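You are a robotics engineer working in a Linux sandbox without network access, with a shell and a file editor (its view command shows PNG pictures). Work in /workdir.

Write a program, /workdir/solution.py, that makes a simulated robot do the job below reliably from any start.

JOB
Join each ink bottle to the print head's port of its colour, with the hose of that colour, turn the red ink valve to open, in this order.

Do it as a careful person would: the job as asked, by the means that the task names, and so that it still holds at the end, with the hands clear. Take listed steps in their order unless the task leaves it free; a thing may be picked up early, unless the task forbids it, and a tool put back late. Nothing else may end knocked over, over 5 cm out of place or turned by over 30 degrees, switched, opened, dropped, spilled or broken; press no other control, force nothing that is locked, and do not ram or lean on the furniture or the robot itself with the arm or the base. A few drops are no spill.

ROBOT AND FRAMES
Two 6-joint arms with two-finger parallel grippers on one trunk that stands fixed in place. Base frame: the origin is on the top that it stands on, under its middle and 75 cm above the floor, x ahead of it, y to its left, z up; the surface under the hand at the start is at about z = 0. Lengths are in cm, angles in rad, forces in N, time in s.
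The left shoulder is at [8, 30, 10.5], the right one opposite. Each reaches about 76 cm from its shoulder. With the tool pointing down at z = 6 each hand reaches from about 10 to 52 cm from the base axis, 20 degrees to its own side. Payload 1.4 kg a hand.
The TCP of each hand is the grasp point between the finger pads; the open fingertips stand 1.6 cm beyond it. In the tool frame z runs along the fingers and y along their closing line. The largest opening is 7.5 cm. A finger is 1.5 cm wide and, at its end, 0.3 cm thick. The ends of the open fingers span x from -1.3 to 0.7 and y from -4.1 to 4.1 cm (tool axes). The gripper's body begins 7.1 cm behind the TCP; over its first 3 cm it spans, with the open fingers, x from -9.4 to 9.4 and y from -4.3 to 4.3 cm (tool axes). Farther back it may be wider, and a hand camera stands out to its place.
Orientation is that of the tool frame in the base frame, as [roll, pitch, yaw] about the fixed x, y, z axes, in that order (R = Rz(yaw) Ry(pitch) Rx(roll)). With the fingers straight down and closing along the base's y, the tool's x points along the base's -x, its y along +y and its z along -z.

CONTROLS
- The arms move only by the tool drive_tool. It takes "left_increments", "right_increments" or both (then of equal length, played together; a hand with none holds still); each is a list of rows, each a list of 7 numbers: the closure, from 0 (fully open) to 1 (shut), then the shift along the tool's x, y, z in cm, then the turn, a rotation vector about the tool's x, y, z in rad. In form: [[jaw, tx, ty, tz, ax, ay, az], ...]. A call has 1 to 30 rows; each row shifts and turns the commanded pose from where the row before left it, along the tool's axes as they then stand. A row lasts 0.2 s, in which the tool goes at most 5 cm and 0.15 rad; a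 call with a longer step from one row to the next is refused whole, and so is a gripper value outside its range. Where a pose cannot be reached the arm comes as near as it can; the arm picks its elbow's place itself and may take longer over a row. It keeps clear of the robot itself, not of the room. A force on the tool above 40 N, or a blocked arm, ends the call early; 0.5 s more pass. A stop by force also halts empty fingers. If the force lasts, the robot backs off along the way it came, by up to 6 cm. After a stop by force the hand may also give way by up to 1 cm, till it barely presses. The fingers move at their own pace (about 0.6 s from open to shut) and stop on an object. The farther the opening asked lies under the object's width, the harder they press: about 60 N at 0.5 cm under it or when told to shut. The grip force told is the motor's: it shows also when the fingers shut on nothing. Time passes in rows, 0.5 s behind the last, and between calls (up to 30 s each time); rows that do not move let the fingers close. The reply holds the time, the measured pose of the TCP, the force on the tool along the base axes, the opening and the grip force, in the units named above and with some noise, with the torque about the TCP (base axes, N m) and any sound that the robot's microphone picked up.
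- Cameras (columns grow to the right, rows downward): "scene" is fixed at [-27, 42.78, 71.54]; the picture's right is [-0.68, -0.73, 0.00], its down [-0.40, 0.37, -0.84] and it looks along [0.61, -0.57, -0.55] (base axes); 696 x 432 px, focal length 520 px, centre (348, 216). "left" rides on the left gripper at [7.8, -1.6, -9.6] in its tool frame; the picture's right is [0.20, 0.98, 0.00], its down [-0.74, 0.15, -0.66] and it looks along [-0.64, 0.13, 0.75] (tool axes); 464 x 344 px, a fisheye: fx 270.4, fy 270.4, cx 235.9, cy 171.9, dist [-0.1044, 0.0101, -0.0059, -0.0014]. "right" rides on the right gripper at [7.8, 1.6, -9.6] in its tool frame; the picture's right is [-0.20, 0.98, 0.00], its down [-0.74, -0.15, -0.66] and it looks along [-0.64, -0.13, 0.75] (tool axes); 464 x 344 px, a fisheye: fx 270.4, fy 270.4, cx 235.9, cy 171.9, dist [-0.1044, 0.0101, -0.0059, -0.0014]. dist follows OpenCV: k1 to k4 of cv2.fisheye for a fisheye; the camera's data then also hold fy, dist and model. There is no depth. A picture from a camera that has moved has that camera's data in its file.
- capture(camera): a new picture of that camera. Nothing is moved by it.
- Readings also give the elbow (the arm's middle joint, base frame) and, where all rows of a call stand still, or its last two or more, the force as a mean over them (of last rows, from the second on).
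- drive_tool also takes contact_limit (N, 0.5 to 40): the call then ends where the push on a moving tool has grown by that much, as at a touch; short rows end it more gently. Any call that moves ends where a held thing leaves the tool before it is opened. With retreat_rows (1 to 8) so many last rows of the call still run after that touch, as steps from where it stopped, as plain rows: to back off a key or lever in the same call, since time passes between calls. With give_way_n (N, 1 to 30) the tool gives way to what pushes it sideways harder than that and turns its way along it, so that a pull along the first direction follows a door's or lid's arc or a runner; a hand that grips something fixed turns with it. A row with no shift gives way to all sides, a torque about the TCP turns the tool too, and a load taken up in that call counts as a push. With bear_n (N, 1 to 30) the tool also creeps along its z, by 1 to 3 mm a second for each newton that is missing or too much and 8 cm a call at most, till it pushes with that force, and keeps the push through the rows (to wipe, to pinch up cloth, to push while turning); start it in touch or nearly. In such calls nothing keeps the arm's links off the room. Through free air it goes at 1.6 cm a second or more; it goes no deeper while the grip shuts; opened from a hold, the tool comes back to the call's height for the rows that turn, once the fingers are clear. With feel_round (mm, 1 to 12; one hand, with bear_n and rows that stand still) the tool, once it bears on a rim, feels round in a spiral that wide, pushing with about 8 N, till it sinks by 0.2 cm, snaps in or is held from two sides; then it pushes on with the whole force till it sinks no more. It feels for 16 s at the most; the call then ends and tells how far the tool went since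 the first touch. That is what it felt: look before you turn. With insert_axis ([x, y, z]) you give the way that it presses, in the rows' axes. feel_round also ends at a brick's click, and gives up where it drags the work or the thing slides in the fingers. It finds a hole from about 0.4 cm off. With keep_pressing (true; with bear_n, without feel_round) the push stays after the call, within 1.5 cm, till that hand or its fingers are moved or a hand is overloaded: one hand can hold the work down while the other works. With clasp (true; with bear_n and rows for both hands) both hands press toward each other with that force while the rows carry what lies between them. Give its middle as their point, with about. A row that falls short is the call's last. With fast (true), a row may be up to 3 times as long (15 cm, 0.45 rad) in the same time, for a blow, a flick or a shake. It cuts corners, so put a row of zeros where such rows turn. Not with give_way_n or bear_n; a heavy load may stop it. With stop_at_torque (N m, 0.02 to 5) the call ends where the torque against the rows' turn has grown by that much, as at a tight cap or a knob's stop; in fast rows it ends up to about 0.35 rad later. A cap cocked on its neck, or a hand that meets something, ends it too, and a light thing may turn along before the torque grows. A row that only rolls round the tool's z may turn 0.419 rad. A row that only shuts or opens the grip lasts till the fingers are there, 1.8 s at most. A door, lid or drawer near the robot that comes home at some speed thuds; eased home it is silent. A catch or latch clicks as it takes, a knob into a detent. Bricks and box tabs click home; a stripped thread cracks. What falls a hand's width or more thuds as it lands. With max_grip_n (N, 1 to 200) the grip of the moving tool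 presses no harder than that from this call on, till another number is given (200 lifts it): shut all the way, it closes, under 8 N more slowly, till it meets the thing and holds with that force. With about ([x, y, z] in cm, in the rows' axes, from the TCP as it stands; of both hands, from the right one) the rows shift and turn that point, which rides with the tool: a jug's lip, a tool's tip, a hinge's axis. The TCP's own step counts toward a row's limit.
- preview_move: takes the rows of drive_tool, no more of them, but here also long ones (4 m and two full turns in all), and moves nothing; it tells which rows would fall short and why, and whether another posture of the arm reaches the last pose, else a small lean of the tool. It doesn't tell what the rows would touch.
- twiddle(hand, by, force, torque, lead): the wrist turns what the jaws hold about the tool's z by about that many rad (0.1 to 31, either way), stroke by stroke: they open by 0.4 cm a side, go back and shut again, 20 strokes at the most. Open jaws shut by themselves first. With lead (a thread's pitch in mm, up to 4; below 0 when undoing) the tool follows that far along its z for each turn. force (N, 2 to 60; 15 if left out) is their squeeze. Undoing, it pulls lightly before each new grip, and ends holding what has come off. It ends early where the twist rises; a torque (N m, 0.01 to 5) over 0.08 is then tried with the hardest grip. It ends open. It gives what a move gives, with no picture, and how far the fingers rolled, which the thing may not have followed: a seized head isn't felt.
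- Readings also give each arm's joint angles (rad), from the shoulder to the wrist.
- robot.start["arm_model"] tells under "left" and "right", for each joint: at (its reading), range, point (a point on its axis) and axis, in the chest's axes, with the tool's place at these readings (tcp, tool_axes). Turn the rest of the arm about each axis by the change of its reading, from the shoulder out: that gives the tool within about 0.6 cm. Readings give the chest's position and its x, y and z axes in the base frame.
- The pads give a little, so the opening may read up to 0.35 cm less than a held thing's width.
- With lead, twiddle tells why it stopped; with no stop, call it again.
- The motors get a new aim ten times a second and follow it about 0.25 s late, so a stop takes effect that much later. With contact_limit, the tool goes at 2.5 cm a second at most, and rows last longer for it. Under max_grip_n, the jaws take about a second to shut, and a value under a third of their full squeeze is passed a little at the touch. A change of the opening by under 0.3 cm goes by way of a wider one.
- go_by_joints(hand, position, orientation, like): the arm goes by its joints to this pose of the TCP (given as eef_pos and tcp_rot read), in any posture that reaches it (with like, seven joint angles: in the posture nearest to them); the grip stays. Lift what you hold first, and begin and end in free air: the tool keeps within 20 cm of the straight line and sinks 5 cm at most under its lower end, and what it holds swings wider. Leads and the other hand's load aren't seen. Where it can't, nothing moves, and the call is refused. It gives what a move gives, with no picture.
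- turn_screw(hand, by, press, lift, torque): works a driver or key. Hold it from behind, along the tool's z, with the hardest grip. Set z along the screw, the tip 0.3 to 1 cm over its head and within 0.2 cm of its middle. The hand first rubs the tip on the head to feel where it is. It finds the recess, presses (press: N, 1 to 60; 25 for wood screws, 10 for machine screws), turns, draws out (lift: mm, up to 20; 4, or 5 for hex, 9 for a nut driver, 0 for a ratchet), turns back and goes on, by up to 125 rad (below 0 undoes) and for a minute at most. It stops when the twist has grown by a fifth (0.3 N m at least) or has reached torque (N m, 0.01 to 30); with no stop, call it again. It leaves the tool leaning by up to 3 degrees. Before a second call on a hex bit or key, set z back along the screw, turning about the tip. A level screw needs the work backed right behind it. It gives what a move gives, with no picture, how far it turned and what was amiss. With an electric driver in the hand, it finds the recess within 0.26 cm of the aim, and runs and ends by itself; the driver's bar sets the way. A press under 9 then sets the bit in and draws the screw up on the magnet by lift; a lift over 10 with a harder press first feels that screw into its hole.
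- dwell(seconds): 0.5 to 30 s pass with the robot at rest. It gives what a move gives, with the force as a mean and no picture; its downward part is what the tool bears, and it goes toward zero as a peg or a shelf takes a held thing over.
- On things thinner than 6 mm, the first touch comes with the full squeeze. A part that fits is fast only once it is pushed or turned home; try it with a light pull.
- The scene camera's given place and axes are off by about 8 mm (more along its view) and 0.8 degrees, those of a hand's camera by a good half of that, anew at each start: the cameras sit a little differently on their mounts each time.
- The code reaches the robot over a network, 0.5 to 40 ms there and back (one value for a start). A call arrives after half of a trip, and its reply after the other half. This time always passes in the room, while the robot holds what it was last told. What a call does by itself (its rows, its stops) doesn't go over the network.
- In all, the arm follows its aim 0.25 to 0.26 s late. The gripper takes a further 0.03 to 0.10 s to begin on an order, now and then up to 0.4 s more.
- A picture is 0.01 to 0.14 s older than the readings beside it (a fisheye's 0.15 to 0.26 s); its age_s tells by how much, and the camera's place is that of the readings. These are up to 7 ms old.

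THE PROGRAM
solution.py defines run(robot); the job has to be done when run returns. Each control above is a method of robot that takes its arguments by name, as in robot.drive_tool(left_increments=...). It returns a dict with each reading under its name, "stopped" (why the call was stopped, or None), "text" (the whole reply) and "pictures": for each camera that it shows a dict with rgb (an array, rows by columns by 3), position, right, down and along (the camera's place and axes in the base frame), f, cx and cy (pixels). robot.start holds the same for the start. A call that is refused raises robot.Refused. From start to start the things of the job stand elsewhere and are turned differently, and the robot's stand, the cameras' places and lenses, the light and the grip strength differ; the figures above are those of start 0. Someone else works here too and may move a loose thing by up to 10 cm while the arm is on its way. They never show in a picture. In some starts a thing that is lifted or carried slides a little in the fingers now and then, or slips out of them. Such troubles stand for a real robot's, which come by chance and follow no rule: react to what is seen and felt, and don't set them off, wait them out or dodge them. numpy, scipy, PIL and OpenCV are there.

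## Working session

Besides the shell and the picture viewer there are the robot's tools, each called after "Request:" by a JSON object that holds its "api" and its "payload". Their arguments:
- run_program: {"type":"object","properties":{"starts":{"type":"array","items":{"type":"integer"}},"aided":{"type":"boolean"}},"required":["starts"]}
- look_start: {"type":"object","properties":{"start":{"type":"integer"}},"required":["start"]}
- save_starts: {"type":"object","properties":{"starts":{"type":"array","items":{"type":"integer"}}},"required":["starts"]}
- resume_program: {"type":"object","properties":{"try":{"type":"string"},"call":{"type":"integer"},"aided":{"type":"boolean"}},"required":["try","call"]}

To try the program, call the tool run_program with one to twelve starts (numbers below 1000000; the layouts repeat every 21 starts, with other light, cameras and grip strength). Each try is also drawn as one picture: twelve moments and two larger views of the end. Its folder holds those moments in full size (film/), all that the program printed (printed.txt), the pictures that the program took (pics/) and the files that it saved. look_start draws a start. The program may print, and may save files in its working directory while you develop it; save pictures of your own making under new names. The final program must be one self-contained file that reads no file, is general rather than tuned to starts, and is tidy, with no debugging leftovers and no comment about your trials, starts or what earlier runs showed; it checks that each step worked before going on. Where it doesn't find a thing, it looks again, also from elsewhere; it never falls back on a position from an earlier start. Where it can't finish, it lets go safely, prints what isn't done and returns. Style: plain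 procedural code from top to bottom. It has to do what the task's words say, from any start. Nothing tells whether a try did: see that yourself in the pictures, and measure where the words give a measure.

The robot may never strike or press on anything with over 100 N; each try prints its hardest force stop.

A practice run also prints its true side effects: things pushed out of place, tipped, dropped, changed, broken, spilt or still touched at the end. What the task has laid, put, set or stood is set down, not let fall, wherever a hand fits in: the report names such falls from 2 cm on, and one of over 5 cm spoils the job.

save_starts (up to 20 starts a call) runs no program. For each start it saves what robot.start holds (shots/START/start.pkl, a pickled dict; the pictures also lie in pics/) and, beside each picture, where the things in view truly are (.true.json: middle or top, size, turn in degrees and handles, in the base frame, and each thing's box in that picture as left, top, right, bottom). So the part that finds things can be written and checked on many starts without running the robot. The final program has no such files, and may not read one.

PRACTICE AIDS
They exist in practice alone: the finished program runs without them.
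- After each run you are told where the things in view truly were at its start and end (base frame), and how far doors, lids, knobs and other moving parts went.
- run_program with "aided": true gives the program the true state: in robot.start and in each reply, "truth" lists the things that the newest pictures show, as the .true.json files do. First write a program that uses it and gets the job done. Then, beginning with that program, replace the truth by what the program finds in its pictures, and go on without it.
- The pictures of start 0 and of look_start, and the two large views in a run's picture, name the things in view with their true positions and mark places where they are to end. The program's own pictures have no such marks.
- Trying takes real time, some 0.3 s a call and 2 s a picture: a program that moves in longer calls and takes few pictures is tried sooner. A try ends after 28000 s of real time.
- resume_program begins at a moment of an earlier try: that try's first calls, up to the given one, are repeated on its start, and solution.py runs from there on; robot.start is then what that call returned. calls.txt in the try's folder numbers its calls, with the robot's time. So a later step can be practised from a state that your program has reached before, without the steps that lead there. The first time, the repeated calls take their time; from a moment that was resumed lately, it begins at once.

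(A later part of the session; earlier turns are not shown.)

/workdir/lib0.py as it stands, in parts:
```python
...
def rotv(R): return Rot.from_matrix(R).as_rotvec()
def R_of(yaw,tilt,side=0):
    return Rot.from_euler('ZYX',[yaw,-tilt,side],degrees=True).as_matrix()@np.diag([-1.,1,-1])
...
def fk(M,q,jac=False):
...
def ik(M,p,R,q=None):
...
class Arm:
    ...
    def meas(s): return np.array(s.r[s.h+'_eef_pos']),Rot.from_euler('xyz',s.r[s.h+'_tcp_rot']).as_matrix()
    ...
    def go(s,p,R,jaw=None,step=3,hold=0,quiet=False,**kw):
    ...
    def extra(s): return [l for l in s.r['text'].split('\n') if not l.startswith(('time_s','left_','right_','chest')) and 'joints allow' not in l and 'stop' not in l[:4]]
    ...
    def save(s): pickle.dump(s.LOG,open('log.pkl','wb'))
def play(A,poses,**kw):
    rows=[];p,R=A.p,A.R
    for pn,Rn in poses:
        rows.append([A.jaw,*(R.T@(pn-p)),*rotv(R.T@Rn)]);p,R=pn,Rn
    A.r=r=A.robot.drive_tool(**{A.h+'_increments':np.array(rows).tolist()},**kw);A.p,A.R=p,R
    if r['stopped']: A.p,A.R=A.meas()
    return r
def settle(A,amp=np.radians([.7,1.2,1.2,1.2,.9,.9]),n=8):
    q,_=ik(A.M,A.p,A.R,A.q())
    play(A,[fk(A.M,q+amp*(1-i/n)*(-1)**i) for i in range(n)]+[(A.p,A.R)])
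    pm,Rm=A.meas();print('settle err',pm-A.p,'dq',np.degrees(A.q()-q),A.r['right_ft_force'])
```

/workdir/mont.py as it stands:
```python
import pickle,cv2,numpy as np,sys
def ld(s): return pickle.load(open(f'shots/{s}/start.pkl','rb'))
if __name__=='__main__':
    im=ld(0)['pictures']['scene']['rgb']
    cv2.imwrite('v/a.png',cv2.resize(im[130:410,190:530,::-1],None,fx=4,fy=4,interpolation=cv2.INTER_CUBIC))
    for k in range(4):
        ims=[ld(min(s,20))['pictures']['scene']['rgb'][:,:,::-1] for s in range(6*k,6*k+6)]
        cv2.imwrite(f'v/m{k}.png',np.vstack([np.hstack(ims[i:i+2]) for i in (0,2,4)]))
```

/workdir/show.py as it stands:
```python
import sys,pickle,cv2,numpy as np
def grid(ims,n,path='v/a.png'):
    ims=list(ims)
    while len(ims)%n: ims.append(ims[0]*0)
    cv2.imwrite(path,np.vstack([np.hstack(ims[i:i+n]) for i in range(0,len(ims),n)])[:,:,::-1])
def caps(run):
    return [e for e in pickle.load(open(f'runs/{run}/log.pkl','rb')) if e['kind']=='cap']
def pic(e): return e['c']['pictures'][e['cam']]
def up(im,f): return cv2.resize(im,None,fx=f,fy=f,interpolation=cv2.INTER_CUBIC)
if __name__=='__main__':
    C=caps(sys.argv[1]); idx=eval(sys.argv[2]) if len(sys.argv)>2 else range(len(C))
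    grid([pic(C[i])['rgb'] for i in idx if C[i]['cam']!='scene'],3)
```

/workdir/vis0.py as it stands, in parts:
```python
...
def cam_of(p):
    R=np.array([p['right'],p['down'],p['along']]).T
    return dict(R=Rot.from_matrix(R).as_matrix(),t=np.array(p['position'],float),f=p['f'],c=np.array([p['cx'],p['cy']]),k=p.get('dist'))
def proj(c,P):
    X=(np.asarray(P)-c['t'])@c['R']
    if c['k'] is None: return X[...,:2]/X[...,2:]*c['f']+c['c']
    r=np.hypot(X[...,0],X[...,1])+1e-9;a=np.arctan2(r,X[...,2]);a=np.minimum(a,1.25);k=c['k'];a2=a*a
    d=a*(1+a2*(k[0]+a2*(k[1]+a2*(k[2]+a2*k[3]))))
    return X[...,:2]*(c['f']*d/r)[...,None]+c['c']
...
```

```bash
cd /workdir; cat >> lib0.py <<'E'
KP=np.array([80,80,80,10,10,10.])
def pressed(A,p,R,F,tip):
    q,_=ik(A.M,p,R,A.q());Jm=fk(A.M,q,True)[2];F=np.array(F,float)
    return fk(A.M,q+Jm.T@np.r_[F,np.cross(R@tip,F)]/100/KP)
E
cat > solution.py <<'E'
import sys; sys.path.insert(0,'/workdir')
from lib0 import *
def run(robot):
    A=Arm(robot);go=A.go
    def cap():
        t=[t for t in A.cap()['truth'] if t['name']=='black hose plug' and t['centre'][1]>-20][0]
        pm,Rm=A.meas()
        print('   plug',t['centre'],t['tilt'],pm,np.degrees(rotv(Rm@R.T)),A.r['right_ft_force'],A.r['right_grip_width'],A.extra());return np.array(t['centre'])
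    go([27,-22,13],R_of(20,10),.6)
    R=R_of(92,37)
    tip=np.array([34.7,-1.5,0.0])
    at=lambda z: tip+[0,0,z]-R@[-.3,0,1.6]
    go(at(6),R,.6,hold=1)
    go(at(2),R,.6,hold=1);settle(A)
    go(at(-.5),R,step=.3,hold=1);cap()
    go(A.p,R,1);cap()
    go(at(5),R,hold=1);cap()
    R=R_of(0,37)
    go([38,1,5],R,hold=1);settle(A);c=cap()
    off=A.meas()[0]-c
    p=off+[42.7,1.1,4.0+.25];t=R.T@(-off+[2.3,0,0])
    go(p-[.5,0,0],R,step=.5);settle(A);c=cap()
    for F in (0,1,2,3,4,6,8,10,12,14,16,18,20,10,0,-2,-3,-4,-5,-6,-7,-8):
        print(F,end='');go(*pressed(A,p,R,[F,0,0],t),step=.5,hold=2,quiet=True);c=cap()
    A.save()
E
```

```text
(no output)
```

Request:
{"api": "run_program", "payload": {"starts": [0], "aided": true}}

```text
start 0: the program ran to its end; ended at 60 s after 60 calls; force stops 0; side effects: ink black hose rack is still touched; picture: runs/009_start0/film.png
truly, at the start (base frame, cm): yellow ink hose middle [22.1, -16.4, 0.3]; yellow hose plug middle [25.5, 11.1, 0.6], turned 173.0 degrees; yellow hose plug middle [19.0, -43.9, 0.6], turned -6.0 degrees; grey ink hose middle [15.9, -20.2, 0.3]; grey hose plug middle [18.9, 7.3, 0.6], turned 173.0 degrees; grey hose plug middle [13.0, -47.8, 0.6], turned -5.0 degrees; blue ink hose middle [34.1, -28.9, 0.4]; blue hose plug middle [28.3, -1.9, 0.6], turned 4.0 degrees; blue hose plug middle [40.1, -55.9, 0.6], turned -173.0 degrees; black ink hose middle [32.4, -28.9, 0.3]; black hose plug middle [34.9, -1.7, 0.6], turned 2.0 degrees; black hose plug middle [32.9, -56.0, 0.6], turned -167.0 degrees; pink ink hose middle [42.8, -29.4, 0.3]; pink hose plug middle [39.9, -1.9, 0.6], turned -174.0 degrees; pink hose plug middle [46.0, -56.9, 0.6], turned 9.0 degrees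; red ink valve middle [42.7, 10.5, 4.6], turned to 0.0 degrees (shut 0.0, open 90.0)
truly, at the end (base frame, cm): yellow ink hose middle [22.1, -16.4, 0.3]; yellow hose plug middle [25.5, 11.1, 0.6], turned 173.0 degrees; grey ink hose middle [15.9, -20.2, 0.3]; grey hose plug middle [18.9, 7.3, 0.6], turned 173.0 degrees; grey hose plug middle [13.0, -47.8, 0.6], turned -5.0 degrees; blue ink hose middle [34.2, -28.9, 0.4]; blue hose plug middle [28.1, -1.9, 0.7], turned 7.0 degrees; black ink hose middle [31.6, -20.7, 0.8]; black hose plug middle [38.8, 0.5, 2.7], turned -110.0 degrees; black hose plug middle [32.3, -48.0, 0.7], turned -178.0 degrees; pink ink hose middle [42.8, -29.4, 0.3]; pink hose plug middle [39.9, -1.9, 0.6], turned -174.0 degrees; pink hose plug middle [46.0, -56.9, 0.6], turned 9.0 degrees; red ink valve middle [42.7, 10.5, 4.6], turned to 0.0 degrees (shut 0.0, open 90.0); long divider middle [32.0, 30.9, 2.8], turned 0.0 degrees; short divider middle [32.0, 27.3, 2.8], turned 0.0 degrees
truly, parts that move: red ink valve turns from 0 (shut) to 90 (open) degrees: 0 at the start, 0 to 0 on the way, 0 at the end
 [37.92  0.81  4.84] [-0.35  0.27  0.06] [1.0, 0.1, -0.1] 1.13 []
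go [40.52  1.71  5.79] err [-0.22 -0.06  0.08] [ 0.02 -0.3  -0.08] dq [ 0.28 -0.46  0.6  -0.13  0.42  0.29] [-2.2, -2.8, -0.1] 1.13  []
settle err [-0.18 -0.11 -0.18] dq [ 0.16  0.05  0.2   0.27  0.19 -0.  ] [-0.3, 0.2, 1.4]
   plug [41.9, 1.1, 4.1] 91 [40.34  1.6   5.61] [-0.49  0.21  0.01] [-0.3, 0.2, 1.4] 1.13 []
0   plug [42.1, 1.0, 4.2] 91 [40.59  1.52  5.74] [-0.39 -0.01  0.08] [-2.8, -2.5, -0.3] 1.13 []
1   plug [42.6, 1.0, 4.4] 92 [41.03  1.49  5.93] [-0.16 -0.53 -0.33] [-1.1, -1.0, -0.5] 1.13 []
2   plug [42.7, 1.1, 4.6] 92 [41.2   1.59  6.08] [ 0.07 -0.82 -0.32] [-3.7, -1.3, -0.9] 1.13 []
3   plug [42.7, 1.1, 4.6] 92 [41.23  1.57  6.09] [ 0.07 -0.87 -0.32] [-4.2, -1.9, -0.9] 1.13 []
4   plug [42.7, 1.1, 4.6] 92 [41.28  1.56  6.11] [ 0.02 -0.87 -0.36] [-5.1, -0.8, 0.3] 1.13 []
6   plug [42.7, 1.1, 4.6] 92 [41.33  1.53  6.11] [-0.08 -0.99 -0.38] [-6.9, -1.9, -0.6] 1.13 []
8   plug [42.7, 1.1, 4.6] 92 [41.39  1.49  6.13] [-0.08 -1.1  -0.55] [-9.3, -1.9, 0.0] 1.13 []
10   plug [42.8, 1.1, 4.6] 92 [41.43  1.46  6.16] [-0.08 -1.22 -0.55] [-9.1, -1.4, -0.1] 1.13 []
12   plug [42.8, 1.1, 4.6] 92 [41.53  1.41  6.15] [-0.17 -1.22 -0.5 ] [-12.0, -0.4, -0.6] 1.13 []
14   plug [42.8, 1.1, 4.6] 92 [41.58  1.37  6.17] [-0.35 -1.27 -0.59] [-14.2, -1.4, -0.2] 1.13 []
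16   plug [42.8, 1.1, 4.6] 92 [41.6   1.34  6.22] [-0.3  -1.39 -0.67] [-15.0, -2.9, -1.0] 1.13 []
18   plug [42.8, 1.1, 4.6] 92 [41.66  1.29  6.23] [-0.35 -1.5  -0.64] [-17.2, -0.3, 0.6] 1.13 []
20   plug [42.8, 1.1, 4.6] 92 [41.71  1.25  6.26] [-0.39 -1.62 -0.68] [-18.3, -0.9, 1.3] 1.13 []
10   plug [42.8, 1.1, 4.6] 92 [41.45  1.43  6.15] [-0.3  -1.1  -0.32] [-11.5, -2.8, -0.4] 1.13 []
0   plug [42.7, 1.1, 4.5] 92 [41.06  1.61  6.04] [-0.16 -0.53  0.08] [-0.2, -1.3, 0.0] 1.13 []
-2   plug [42.0, 0.9, 4.0] 90 [40.26  1.53  5.53] [-0.55  1.41  0.9 ] [0.5, -0.3, 0.1] 1.13 []
-3   plug [41.6, 0.8, 3.8] 89 [39.89  1.47  5.4 ] [-0.76  2.27  1.11] [0.4, 0.8, -0.4] 1.13 []
-4   plug [41.0, 0.6, 3.6] 88 [39.27  1.34  5.19] [-1.37  3.68  1.47] [0.2, -0.4, 1.3] 1.13 []
-5   plug [40.3, 0.6, 3.4] 86 [38.64  1.3   4.97] [-1.82  5.04  2.03] [-1.1, -1.4, -0.6] 1.13 []
-6   plug [39.8, 0.5, 3.1] 85 [38.13  1.21  4.74] [-2.09  6.34  2.43] [-0.9, -0.9, -0.1] 1.13 []
-7   plug [39.4, 0.6, 3.0] 84 [37.72  1.31  4.61] [-2.34  6.84  2.94] [1.0, -0.2, 1.4] 1.13 []
-8   plug [38.8, 0.5, 2.7] 83 [37.23  1.2   4.37] [-2.63  8.08  3.3 ] [0.7, 0.0, 0.2] 1.13 []
```

```bash
cd /workdir; head -16 runs/009_start0/calls.txt; cat > solution.py <<'E'
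import sys; sys.path.insert(0,'/workdir')
from lib0 import *
def run(robot):
    A=Arm(robot);go=A.go;A.jaw=1
    R=R_of(0,37);A.p=np.array([38,1,5.]);A.R=R
    def cap():
        t=[t for t in A.cap()['truth'] if t['name']=='black hose plug' and t['centre'][2]>2][0]
        pm,Rm=A.meas()
        print('   plug',t['centre'],t['tilt'],pm,np.degrees(rotv(Rm@R.T)),A.r['right_ft_force'],A.r['right_grip_width'],A.extra());return np.array(t['centre'])
    c=cap();off=A.meas()[0]-c;t=R.T@(-off+[2.3,0,0])
    def approach(p,v):
        q1,_=ik(A.M,p,R,A.q());q0,_=ik(A.M,p-[2,0,0],R,q1)
        d=q1-q0;sg=np.sign(d)
        qb=q0-sg*np.radians(1.6)
        pb,Rb=fk(A.M,qb)
        go(pb,Rb,step=1.5,quiet=True)
        n=int(2/v)
        play(A,[fk(A.M,(q0+qb)/2),fk(A.M,q0)]+[fk(A.M,q0+d*(i+1)/n) for i in range(n)])
        pm,Rm=A.meas();print('v',v,'tip err',pm+Rm@t-p-R@t,'dq',np.degrees(A.q()-q1))
    rg=np.random.default_rng(0)
    for y in (1.1,-31):
      go(off+[38,y,5],R,quiet=True)
      for v in (.15,.3,.6):
        for i in range(4):
            approach(off+[41,y,4]+rg.normal(0,.2,3),v)
      for i in range(5):
        go(A.p+[.15,0,0],R)
      A.r=robot.dwell(seconds=5);print(A.meas()[0]-A.p)
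    go(off+[38,1,5],R,quiet=True)
    p=off+[43.2,1.1,4.0]
    for i in range(3):
        approach(p,.3);c=cap()
        if abs(c[1]-1.1)+abs(c[2]-4)<.05: break
        if i<2: p[1:]+=np.array([1.1,4])-c[1:]
    for F in (2,4,6,8,10,12,14,16,20,10,0,-2,-4,-6,-8,-10,-12):
        print(F,end='');go(*pressed(A,p,R,[F,0,0],t),step=.5,hold=2,quiet=True);c=cap()
    A.save()
E
```

```text
1 2.8 s drive_tool
2 5.9 s drive_tool
3 7.0 s drive_tool
4 9.3 s drive_tool
5 11.9 s drive_tool
6 11.9 s capture
7 12.8 s drive_tool
8 12.8 s capture
9 14.0 s drive_tool
10 14.0 s capture
11 17.5 s drive_tool
12 19.9 s drive_tool
13 19.9 s capture
14 21.6 s drive_tool
15 23.9 s drive_tool
16 23.9 s capture
```

Request:
{"api": "resume_program", "payload": {"try": "009_start0", "call": 12, "aided": true}}

```text
start 0: the program crashed; ended at 167 s after 107 calls; force stops 0; side effects: ink black hose rack is still touched; picture: runs/010_start0/film.png
truly, at the start (base frame, cm): yellow ink hose middle [22.1, -16.4, 0.3]; yellow hose plug middle [25.5, 11.1, 0.6], turned 173.0 degrees; yellow hose plug middle [19.0, -43.9, 0.6], turned -6.0 degrees; grey ink hose middle [15.9, -20.2, 0.3]; grey hose plug middle [18.9, 7.3, 0.6], turned 173.0 degrees; grey hose plug middle [13.0, -47.8, 0.6], turned -5.0 degrees; blue ink hose middle [34.1, -28.9, 0.4]; blue hose plug middle [28.3, -1.9, 0.6], turned 4.0 degrees; blue hose plug middle [40.1, -55.9, 0.6], turned -173.0 degrees; black ink hose middle [32.4, -28.9, 0.3]; black hose plug middle [34.9, -1.7, 0.6], turned 2.0 degrees; black hose plug middle [32.9, -56.0, 0.6], turned -167.0 degrees; pink ink hose middle [42.8, -29.4, 0.3]; pink hose plug middle [39.9, -1.9, 0.6], turned -174.0 degrees; pink hose plug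 middle [46.0, -56.9, 0.6], turned 9.0 degrees; red ink valve middle [42.7, 10.5, 4.6], turned to 0.0 degrees (shut 0.0, open 90.0)
truly, at the end (base frame, cm): yellow ink hose middle [21.9, -16.3, 0.3]; yellow hose plug middle [25.4, 11.1, 0.7], turned 168.0 degrees; grey ink hose middle [15.9, -20.2, 0.3]; grey hose plug middle [18.9, 7.3, 0.6], turned 173.0 degrees; grey hose plug middle [13.0, -47.8, 0.6], turned -5.0 degrees; blue ink hose middle [31.6, -30.1, 0.4]; blue hose plug middle [24.0, -3.9, 0.7], turned -25.0 degrees; black ink hose middle [28.6, -18.7, 0.5]; black hose plug middle [36.7, 0.2, 1.3], turned -120.0 degrees; black hose plug middle [32.2, -45.2, 0.7], turned -175.0 degrees; pink ink hose middle [42.8, -29.4, 0.3]; pink hose plug middle [39.9, -1.9, 0.6], turned -174.0 degrees; pink hose plug middle [46.0, -56.9, 0.6], turned 9.0 degrees; red ink valve middle [42.7, 10.5, 4.6], turned to 0.0 degrees (shut 0.0, open 90.0); long divider middle [32.0, 30.9, 2.8], turned 0.0 degrees; short divider middle [32.0, 27.3, 2.8], turned 0.0 degrees
truly, parts that move: red ink valve turns from 0 (shut) to 90 (open) degrees: 0 at the start, 0 to 0 on the way, 0 at the end
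41.1   1.57  5.55] [ 0.07 -0.41 -0.32] [-1.9, -1.6, -0.1] 1.13 []
v 0.3 tip err [-0.41 -0.06  0.27] dq [ 0.32 -0.92  0.85  0.05  0.27  0.55]
   plug [42.7, 1.1, 3.9] 91 [41.11  1.58  5.42] [ 0.25 -0.19 -0.24] [-1.8, -1.0, -0.7] 1.13 []
2   plug [42.8, 1.1, 3.9] 91 [41.32  1.55  5.47] [ 0.07 -0.53 -0.21] [-2.5, -1.7, -1.0] 1.13 []
4   plug [42.9, 1.1, 3.9] 91 [41.47  1.5   5.49] [-0.07 -0.59 -0.09] [-3.5, -0.1, -0.4] 1.13 []
6   plug [43.0, 1.1, 3.9] 92 [41.59  1.5   5.51] [ 0.07 -0.7  -0.32] [-6.4, -1.6, -1.2] 1.13 []
8   plug [43.1, 1.1, 3.9] 92 [41.72  1.45  5.54] [ 0.16 -0.87 -0.48] [-7.1, -1.1, -0.8] 1.13 []
10   plug [43.2, 1.1, 3.9] 92 [41.86  1.4   5.53] [ 0.07 -1.1  -0.67] [-9.4, -2.0, -1.7] 1.13 []
12   plug [43.2, 1.1, 3.9] 92 [41.95  1.42  5.57] [ 0.06 -1.27 -0.67] [-9.6, -1.2, -1.3] 1.13 []
14   plug [43.3, 1.1, 3.9] 92 [42.05  1.36  5.57] [ 0.06 -1.5  -0.61] [-12.1, -1.5, -2.2] 1.13 []
16   plug [43.7, 1.1, 3.9] 92 [42.48  1.32  5.6 ] [ 0.54 -2.03 -1.02] [-13.2, -0.5, -1.0] 1.13 ['heard: snap']
20   plug [43.7, 1.1, 3.9] 92 [42.58  1.26  5.64] [ 0.45 -2.2  -1.21] [-18.4, -3.1, -1.5] 1.13 []
10   plug [43.7, 1.1, 3.9] 92 [42.33  1.47  5.55] [ 0.46 -1.79 -0.69] [-7.4, -1.1, -1.1] 1.13 []
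0   plug [43.7, 1.1, 3.9] 92 [41.9   1.79  5.46] [ 0.61 -1.28 -0.19] [0.5, -2.7, -1.0] 1.13 []
-2   plug [43.7, 1.1, 3.9] 92 [41.83  1.87  5.41] [ 0.79 -1.22 -0.11] [2.9, -1.4, 0.6] 1.13 []
-4   plug [43.7, 1.1, 3.9] 92 [41.72  1.91  5.39] [ 0.88 -0.99 -0.04] [3.9, 0.2, -0.5] 1.13 []
-6   plug [43.7, 1.1, 3.9] 92 [41.62  1.88  5.35] [ 0.8 -0.7  0. ] [6.7, 0.1, 0.0] 1.13 []
-8   plug [43.6, 1.1, 3.9] 92 [41.5   1.89  5.33] [ 0.71 -0.53  0.05] [8.3, -1.8, 0.2] 1.13 []
-10   plug [43.4, 1.1, 3.9] 92 [41.23  1.92  5.31] [0.58 0.22 0.34] [7.2, -0.2, 1.5] 1.13 []
-12Traceback (most recent call last):
  File "<frozen runpy>", line 203, in _run_module_as_main
  File "<frozen runpy>", line 88, in _run_code
  File "solution.py", line 36, in run
    print(F,end='');go(*pressed(A,p,R,[F,0,0],t),step=.5,hold=2,quiet=True);c=cap()
                                                                              ~~~^^
  File "solution.py", line 7, in cap
    t=[t for t in A.cap()['truth'] if t['name']=='black hose plug' and t['centre'][2]>2][0]
      ~~~~~~~~~~~~~~~~~~~~~~~~~~~~~~~~~~~~~~~~~~~~~~~~~~~~~~~~~~~~~~~~~~~~~~~~~~~~~~~~~~^^^
IndexError: list index out of range
```

```bash
cd /workdir; head -42 $(ls -d runs/*|tail -1)/printed.txt | cut -c1-150
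```

```text
   plug [39.6, 0.2, 3.3] 91 [37.92  0.83  4.86] [-0.3   0.27  0.09] [0.5, -0.1, 0.0] 1.13 []
v 0.15 tip err [-0.42 -0.4  -0.02] dq [ 0.27 -0.67  0.82  0.39  0.57  0.39]
v 0.15 tip err [-0.44 -0.27  0.06] dq [ 0.39 -0.61  0.8   0.32  0.66  0.63]
v 0.15 tip err [-0.38 -0.1   0.15] dq [ 0.61 -0.69  0.78 -0.04  0.88  0.61]
v 0.15 tip err [-0.5  -0.21  0.07] dq [ 0.35 -0.78  0.96  0.21  0.25  0.35]
v 0.3 tip err [-0.62 -0.29  0.01] dq [ 0.57 -0.68  0.91  0.53  0.52  0.68]
v 0.3 tip err [-0.54 -0.25  0.2 ] dq [ 0.45 -0.98  1.08  0.22  0.53  0.33]
v 0.3 tip err [-0.51 -0.23  0.11] dq [ 0.41 -0.83  0.91  0.4   0.28  0.41]
v 0.3 tip err [-0.34 -0.09  0.19] dq [ 0.28 -0.84  0.8  -0.06  0.21  0.52]
v 0.6 tip err [-0.41 -0.09  0.15] dq [ 0.39 -0.69  0.69  0.21  0.34  0.51]
v 0.6 tip err [-0.55 -0.24  0.18] dq [ 0.51 -0.73  0.54  0.95  0.56  0.68]
v 0.6 tip err [-0.64 -0.26  0.07] dq [ 0.5  -0.72  0.81  0.7   0.53  0.84]
v 0.6 tip err [-0.58 -0.22  0.08] dq [ 0.47 -0.7   0.73  0.64  0.47  0.58]
go [39.58  1.77  5.63] err [-0.49 -0.27  0.07] [-0.39  0.1  -0.2 ] dq [ 0.34 -0.78  0.83  0.51  0.42  0.57] [-2.1, -2.2, -0.3] 1.13  []
go [39.73  1.77  5.63] err [-0.46 -0.28  0.08] [-0.39  0.1  -0.32] dq [ 0.38 -0.8   0.83  0.5   0.43  0.5 ] [-2.0, -2.3, -0.9] 1.13  []
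go [39.88  1.77  5.63] err [-0.57 -0.19  0.09] [-0.35 -0.01 -0.3 ] dq [ 0.42 -0.77  0.83  0.49  0.5   0.66] [-2.3, -2.3, -1.1] 1.13  []
go [40.03  1.77  5.63] err [-0.52 -0.21  0.09] [-0.35 -0.01 -0.3 ] dq [ 0.52 -0.79  0.88  0.47  0.57  0.64] [-2.6, -1.7, -0.7] 1.13  []
go [40.18  1.77  5.63] err [-0.51 -0.2   0.1 ] [-0.35 -0.01 -0.3 ] dq [ 0.44 -0.82  0.89  0.45  0.53  0.57] [-1.3, -1.9, 0.0] 1.13  []
[-0.47 -0.19  0.12]
v 0.15 tip err [-0.73 -0.02 -0.31] dq [-0.23 -0.79  0.82  0.84 -0.39 -0.23]
v 0.15 tip err [-0.79 -0.02 -0.3 ] dq [-0.29 -0.96  1.06  0.7  -0.51 -0.26]
v 0.15 tip err [-0.77 -0.04 -0.34] dq [-0.35 -0.99  1.15  0.53 -0.4  -0.21]
v 0.15 tip err [-0.83 -0.06 -0.38] dq [-0.23 -1.01  1.34  0.49 -0.4  -0.26]
v 0.3 tip err [-0.88  0.03 -0.42] dq [-0.06 -1.06  1.36  0.4  -0.25 -0.22]
v 0.3 tip err [-0.78 -0.05 -0.33] dq [-0.17 -1.07  1.18  0.46 -0.19 -0.16]
v 0.3 tip err [-0.82 -0.03 -0.37] dq [-0.28 -0.96  1.07  0.81 -0.41 -0.18]
v 0.3 tip err [-0.84 -0.01 -0.37] dq [-0.31 -0.88  1.    0.85 -0.53 -0.28]
v 0.6 tip err [-0.82  0.02 -0.31] dq [-0.31 -1.24  1.34  0.47 -0.52 -0.17]
v 0.6 tip err [-0.72 -0.04 -0.25] dq [-0.32 -0.82  0.93  0.69 -0.62 -0.28]
v 0.6 tip err [-0.84 -0.04 -0.32] dq [-0.46 -1.03  1.08  0.76 -0.65 -0.22]
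v 0.6 tip err [-0.78 -0.09 -0.3 ] dq [-0.19 -1.01  0.97  0.67 -0.2  -0.17]
go [ 39.03 -30.36   5.7 ] err [-0.79 -0.06 -0.22] [0.07 0.79 0.02] dq [-0.19 -1.01  0.98  0.72 -0.2  -0.18] [-1.8, 0.0, -1.2] 1.13  []
go [ 39.18 -30.36   5.7 ] err [-0.8  -0.06 -0.29] [0.07 0.79 0.02] dq [-0.2  -0.95  1.16  0.71 -0.21 -0.18] [-1.6, -1.1, -0.5] 1.13  []
go [ 39.33 -30.36   5.7 ] err [-0.83 -0.05 -0.27] [0.07 0.79 0.02] dq [-0.2  -1.01  1.17  0.76 -0.21 -0.18] [-2.2, 0.0, -0.5] 1.13  []
go [ 39.48 -30.36   5.7 ] err [-0.79 -0.05 -0.22] [0.07 0.67 0.02] dq [-0.21 -1.07  1.07  0.69 -0.21 -0.19] [-2.4, 0.1, -0.5] 1.13  []
go [ 39.63 -30.36   5.7 ] err [-0.8  -0.05 -0.24] [0.07 0.79 0.02] dq [-0.21 -1.01  1.2   0.62 -0.21 -0.19] [-2.1, -0.6, -0.3] 1.13  []
[-0.75 -0.03 -0.21]
v 0.3 tip err [-0.43 -0.02  0.24] dq [ 0.45 -1.01  1.11 -0.29  0.35  0.35]
   plug [42.6, 1.2, 4.3] 91 [41.08  1.7   5.77] [ 0.16 -0.41  0.03] [-2.7, -1.5, 0.1] 1.13 []
v 0.3 tip err [-0.41 -0.08  0.32] dq [ 0.43 -0.99  0.89  0.07  0.56  0.67]
   plug [42.7, 1.1, 4.1] 92 [41.1   1.57  5.55] [ 0.07 -0.41 -0.32] [-1.9, -1.6, -0.1] 1.13 []
v 0.3 tip err [-0.41 -0.06  0.27] dq [ 0.32 -0.92  0.85  0.05  0.27  0.55]
```

```bash
cd /workdir; cat > solution.py <<'E'
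import sys; sys.path.insert(0,'/workdir')
from lib0 import *
def run(robot):
    A=Arm(robot);go=A.go;A.jaw=1
    R=R_of(0,37);A.p=np.array([38,1,5.]);A.R=R
    def cap():
        t=max([t for t in A.cap()['truth'] if t['name']=='black hose plug'],key=lambda t:t['centre'][1])
        return np.array(t['centre']+[t['tilt']])
    c=cap()[:3];off=A.meas()[0]-c;t=R.T@(-off+[2.3,0,0])
    def approach(p,R,v=.3):
        q1,_=ik(A.M,p,R,A.q());q0,_=ik(A.M,p-[2,0,0],R,q1)
        d=q1-q0;sg=np.sign(d)
        qb=q0-sg*np.radians(1.6)
        go(*fk(A.M,qb),step=1.5,quiet=True)
        n=int(2/v)
        play(A,[fk(A.M,(q0+qb)/2),fk(A.M,q0)]+[fk(A.M,q0+d*(i+1)/n) for i in range(n)])
    for dy,dz,yaw,pit in [(0,0,0,0),(0,.25,0,0),(0,.4,0,0),(0,-.25,0,0),(0,-.4,0,0),(0,-.55,0,0),(.25,0,0,0),(.4,0,0,0),(-.25,0,0,0),(-.4,0,0,0),(0,0,5,0),(0,0,-5,0),(0,0,10,0),(0,0,0,5),(0,0,0,-6),(0,0,0,10),(0,0,-15,0)]:
        R=R_of(yaw,36+pit);p=np.array([45.55,1.12+dy,3.67+dz])-R@t
        approach(p,R);c0=cap()
        play(A,[pressed(A,p,R,[F,0,0],t) for F in (1,2,3,4,5,6,6)]);c1=cap()
        play(A,[pressed(A,p,R,[F,0,0],t) for F in (8,10,12,14,16,18,20,20)]);ex=A.extra();c2=cap()
        play(A,[pressed(A,p,R,[F,0,0],t) for F in (14,8,2,0,0)]);c3=cap()
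        print(dy,dz,yaw,pit,c0,c1,c2,ex,c3)
        if c3[0]>42.85:
            for F in (-4,-8,-10,-11,-12,-14):
                play(A,[pressed(A,p,R,[F,0,0],t)])
                if (A.meas()[0]-p)[0]<-1.2: break
        go(p-[3,0,-.3],R,step=1.5,quiet=True)
    A.save()
E
```

```text
(no output)
```

Request:
{"api": "resume_program", "payload": {"try": "009_start0", "call": 12, "aided": true}}

```text
start 0: the program crashed; ended at 196 s after 193 calls; force stops 0; side effects: ink black hose rack is still touched; picture: runs/011_start0/film.png
truly, at the start (base frame, cm): yellow ink hose middle [22.1, -16.4, 0.3]; yellow hose plug middle [25.5, 11.1, 0.6], turned 173.0 degrees; yellow hose plug middle [19.0, -43.9, 0.6], turned -6.0 degrees; grey ink hose middle [15.9, -20.2, 0.3]; grey hose plug middle [18.9, 7.3, 0.6], turned 173.0 degrees; grey hose plug middle [13.0, -47.8, 0.6], turned -5.0 degrees; blue ink hose middle [34.1, -28.9, 0.4]; blue hose plug middle [28.3, -1.9, 0.6], turned 4.0 degrees; blue hose plug middle [40.1, -55.9, 0.6], turned -173.0 degrees; black ink hose middle [32.4, -28.9, 0.3]; black hose plug middle [34.9, -1.7, 0.6], turned 2.0 degrees; black hose plug middle [32.9, -56.0, 0.6], turned -167.0 degrees; pink ink hose middle [42.8, -29.4, 0.3]; pink hose plug middle [39.9, -1.9, 0.6], turned -174.0 degrees; pink hose plug middle [46.0, -56.9, 0.6], turned 9.0 degrees; red ink valve middle [42.7, 10.5, 4.6], turned to 0.0 degrees (shut 0.0, open 90.0)
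truly, at the end (base frame, cm): yellow ink hose middle [22.1, -16.4, 0.3]; yellow hose plug middle [25.5, 11.1, 0.6], turned 173.0 degrees; grey ink hose middle [15.9, -20.2, 0.3]; grey hose plug middle [18.9, 7.3, 0.6], turned 173.0 degrees; grey hose plug middle [13.0, -47.8, 0.6], turned -5.0 degrees; blue ink hose middle [33.1, -29.2, 0.4]; blue hose plug middle [25.4, -2.6, 0.7], turned 8.0 degrees; black ink hose middle [32.6, -19.7, 1.2]; black hose plug middle [43.6, 1.1, 4.2], turned -108.0 degrees; black hose plug middle [32.4, -46.8, 0.7], turned -177.0 degrees; pink ink hose middle [42.8, -29.4, 0.3]; pink hose plug middle [40.2, -1.8, 0.6], turned -177.0 degrees; pink hose plug middle [46.0, -56.9, 0.7], turned 9.0 degrees; red ink valve middle [42.7, 10.5, 4.6], turned to 0.0 degrees (shut 0.0, open 90.0); long divider middle [32.0, 30.9, 2.8], turned 0.0 degrees; short divider middle [32.0, 27.3, 2.8], turned 0.0 degrees
truly, parts that move: red ink valve turns from 0 (shut) to 90 (open) degrees: 0 at the start, 0 to 0 on the way, 0 at the end
0 0 0 0 [42.8  1.1  4.  90. ] [43.   1.1  4.  90. ] [43.7  1.1  4.  91. ] ['heard: snap'] [43.7  1.1  4.  91. ]
0 0.25 0 0 [42.7  1.1  4.  90. ] [43.   1.1  4.  90. ] [43.7  1.1  4.  91. ] ['heard: snap'] [43.7  1.1  4.  91. ]
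0 0.4 0 0 [42.8  1.2  4.3 90. ] [43.   1.1  4.1 89. ] [43.7  1.1  4.  89. ] ['heard: snap'] [43.7  1.1  4.  89. ]
0 -0.25 0 0 [42.7  1.2  3.6 88. ] [42.8  1.2  3.6 88. ] [42.8  1.2  3.7 88. ] [] [42.7  1.2  3.6 88. ]
0 -0.4 0 0 [42.7  1.2  3.5 89. ] [42.7  1.2  3.5 88. ] [42.8  1.2  3.5 88. ] [] [42.7  1.2  3.4 88. ]
0 -0.55 0 0 [42.7  1.2  3.3 88. ] [42.7  1.2  3.4 88. ] [42.8  1.2  3.4 88. ] [] [42.7  1.2  3.4 88. ]
0.25 0 0 0 [42.7  1.4  3.9 88. ] [42.8  1.4  3.9 88. ] [42.8  1.4  3.9 88. ] [] [42.7  1.4  3.9 88. ]
0.4 0 0 0 [42.7  1.6  3.9 89. ] [42.7  1.5  3.9 88. ] [42.8  1.5  3.9 88. ] [] [42.7  1.6  3.9 88. ]
-0.25 0 0 0 [42.8  1.1  4.  89. ] [43.   1.1  4.  89. ] [43.7  1.1  4.  90. ] ['heard: snap'] [43.7  1.1  4.  90. ]
-0.4 0 0 0 [42.7  0.8  3.9 89. ] [43.   1.1  4.  89. ] [43.7  1.1  4.  90. ] ['heard: snap'] [43.7  1.1  4.  90. ]
0 0 5 0 [42.8  0.9  4.  89. ] [43.   0.9  4.  89. ] [43.6  0.9  4.  90. ] ['heard: snap'] [43.6  0.9  4.  90. ]
0 0 -5 0 [42.8  1.3  4.  90. ] [43.   1.3  4.  90. ] [43.6  1.2  4.  90. ] ['heard: snap'] [43.6  1.2  4.  90. ]
0 0 10 0 [42.8  0.7  4.  89. ] [43.   0.7  4.  90. ] [43.3  0.7  4.  90. ] [] [43.3  0.7  4.  90. ]
0 0 0 5 [42.8  1.1  3.8 95. ] [43.   1.1  3.8 95. ] [43.6  1.1  3.8 96. ] ['heard: snap'] [43.6  1.1  3.8 96. ]
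Traceback (most recent call last):
  File "solution.py", line 22, in run
    play(A,[pressed(A,p,R,[F,0,0],t) for F in (14,8,2,0,0)]);c3=cap()
    ~~~~^^^^^^^^^^^^^^^^^^^^^^^^^^^^^^^^^^^^^^^^^^^^^^^^^^^^
  File "/workdir/lib0.py", line 72, in play
    A.r=r=A.robot.drive_tool(**{A.h+'_increments':np.array(rows).tolist()},**kw);A.p,A.R=p,R
          ~~~~~~~~~~~~~~~~~~^^^^^^^^^^^^^^^^^^^^^^^^^^^^^^^^^^^^^^^^^^^^^^^^^^^^
Refused: row 1 steps farther than a row can; nothing moved
```

```bash
cd /workdir
python3 - <<'E'
from show import *
C=caps('009_start0')
ims=[pic(C[i])['rgb'][::-1,::-1] for i in (0,2,4)]
import glob
f=sorted(glob.glob('runs/011_start0/pics/*right.png'))
ims.append(cv2.imread(f[4])[::-1,::-1,::-1])
grid([up(i[130:290,130:330],3.4) for i in ims],2)
E
```

```text
(no output)
```

View /workdir/v/a.png

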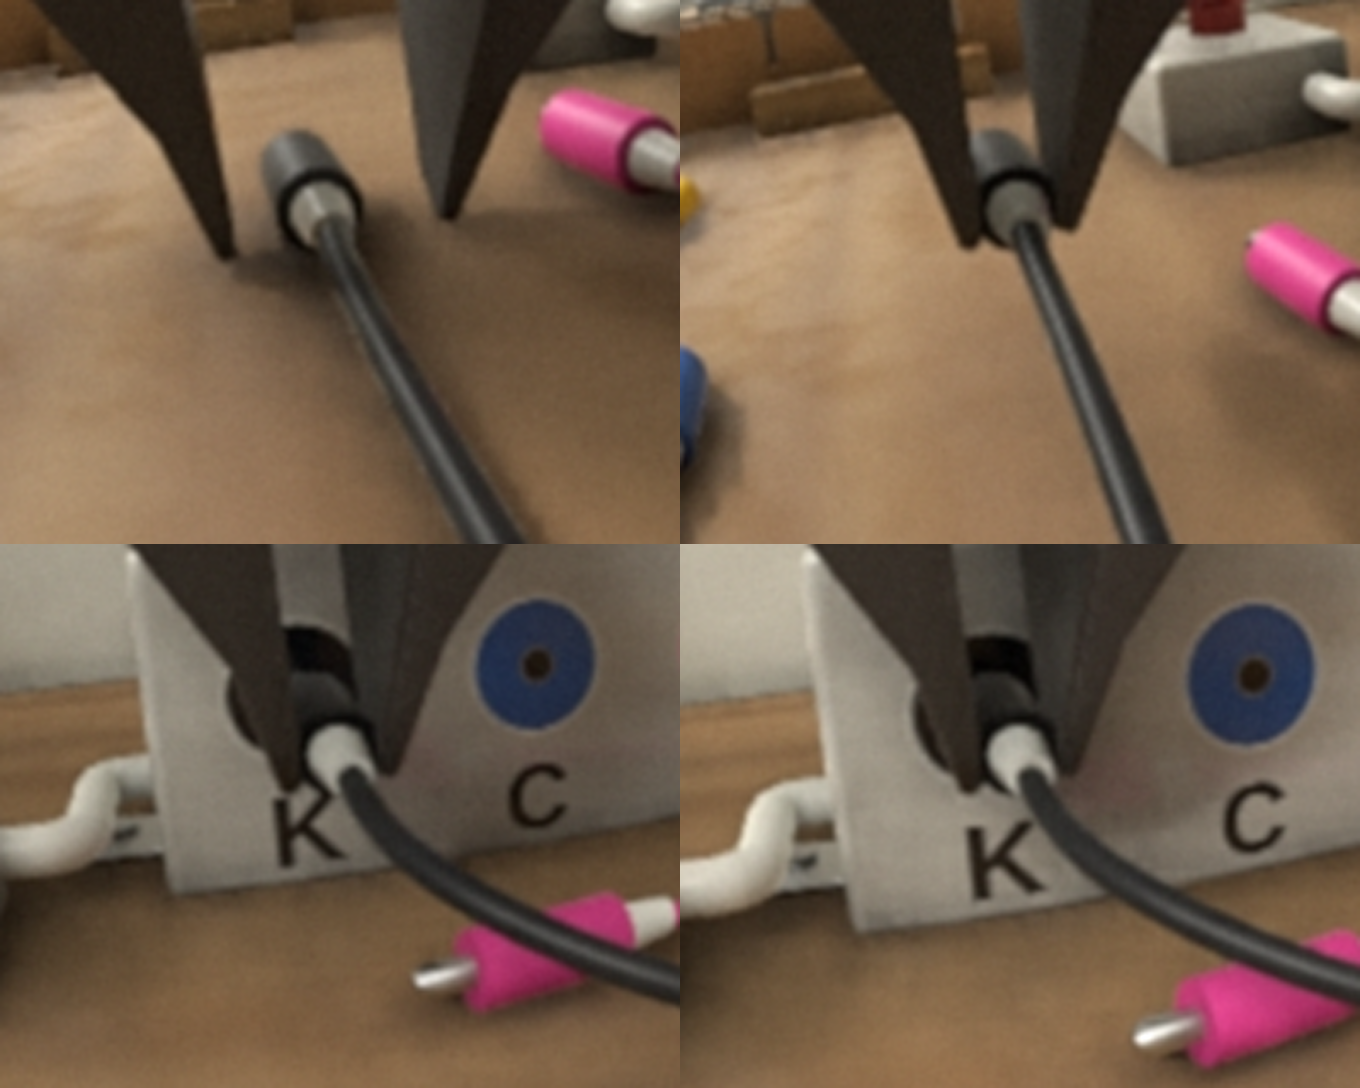

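```bash
cd /workdir; cat > tips.py <<'E'
from ring0 import *
import mont
def tool_cam(r,p,h):
    c=cam_of(p);R=Rot.from_euler('xyz',r[h+'_tcp_rot']).as_matrix()
    c['t']=R.T@(c['t']-r[h+'_eef_pos']);c['R']=R.T@c['R'];return c
def tip(g,c,y):
    # g: red channel (max over pictures)
    u=proj(c,np.array([0,y,1.6]));d=u-proj(c,np.array([.5,y+np.sign(y)*.3,-1]));d/=np.linalg.norm(d)
    s=np.array([-d[1],d[0]]);a=np.arange(-34,34,.25)
    uv=u+a[:,None,None]*d+a[None,:,None]*s
    w=at(g,uv);lo,hi=np.percentile(w[:60],15),np.median(w[-100:])
    m=cv2.morphologyEx((w<(lo+hi)/2).astype(np.uint8),cv2.MORPH_OPEN,np.ones((7,7),np.uint8))
    n,l=cv2.connectedComponents(m);k=np.bincount(l[0][l[0]>0]).argmax()
    i,j=np.nonzero(l==k);e=i>i.max()-12
    return u+a[i.max()]*d+(-34+.25*j[e].mean())*s,e.sum()
if __name__=='__main__':
    X=[]
    for s in range(21):
        r=mont.ld(s)
        for h in ('right','left'):
            p=r['pictures'][h];c=tool_cam(r,p,h);g=cv2.GaussianBlur(p['rgb'][...,0].astype(np.float32),(0,0),.6)
            (a,n1),(b,n2)=tip(g,c,3.85),tip(g,c,-3.85)
            f=least_squares(lambda x:np.r_[proj(c,x+[0,3.85,0])-a,proj(c,x-[0,3.85,0])-b],[0,0,1.6])
            if max(n1,n2)<330 and np.abs(f.fun).max()<1.5: X.append(np.r_[f.x,c['t'],h=='right'])
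    X=np.array(X);print(X[:8],len(X),X.mean(0),X.std(0))
    C=caps('006_start0')
    grid([up(pic(C[i])['rgb'][110:,60:440],1.8) for i in (0,1,3,14)],2)
E
python3 tips.py
```

```text
[[ 0.29  0.02  1.4   7.86  1.66 -9.63  1.  ]
 [ 0.6   0.17  1.76  7.86 -1.56 -9.66  0.  ]
 [ 1.14  0.14  1.18  7.86  1.59 -9.64  1.  ]
 [ 0.31 -0.11  1.38  7.85 -1.67 -9.68  0.  ]
 [ 0.76  0.24  1.34  7.79  1.63 -9.6   1.  ]
 [-0.23  0.05  1.76  7.8   1.57 -9.62  1.  ]
 [ 0.23  0.26  1.45  7.8  -1.72 -9.65  0.  ]
 [ 0.21 -0.04  1.36  7.8   1.63 -9.62  1.  ]] 30 [ 0.36 -0.15  1.82  7.82 -0.01 -9.62  0.5 ] [0.75 0.45 0.93 0.11 1.62 0.12 0.5 ]
```

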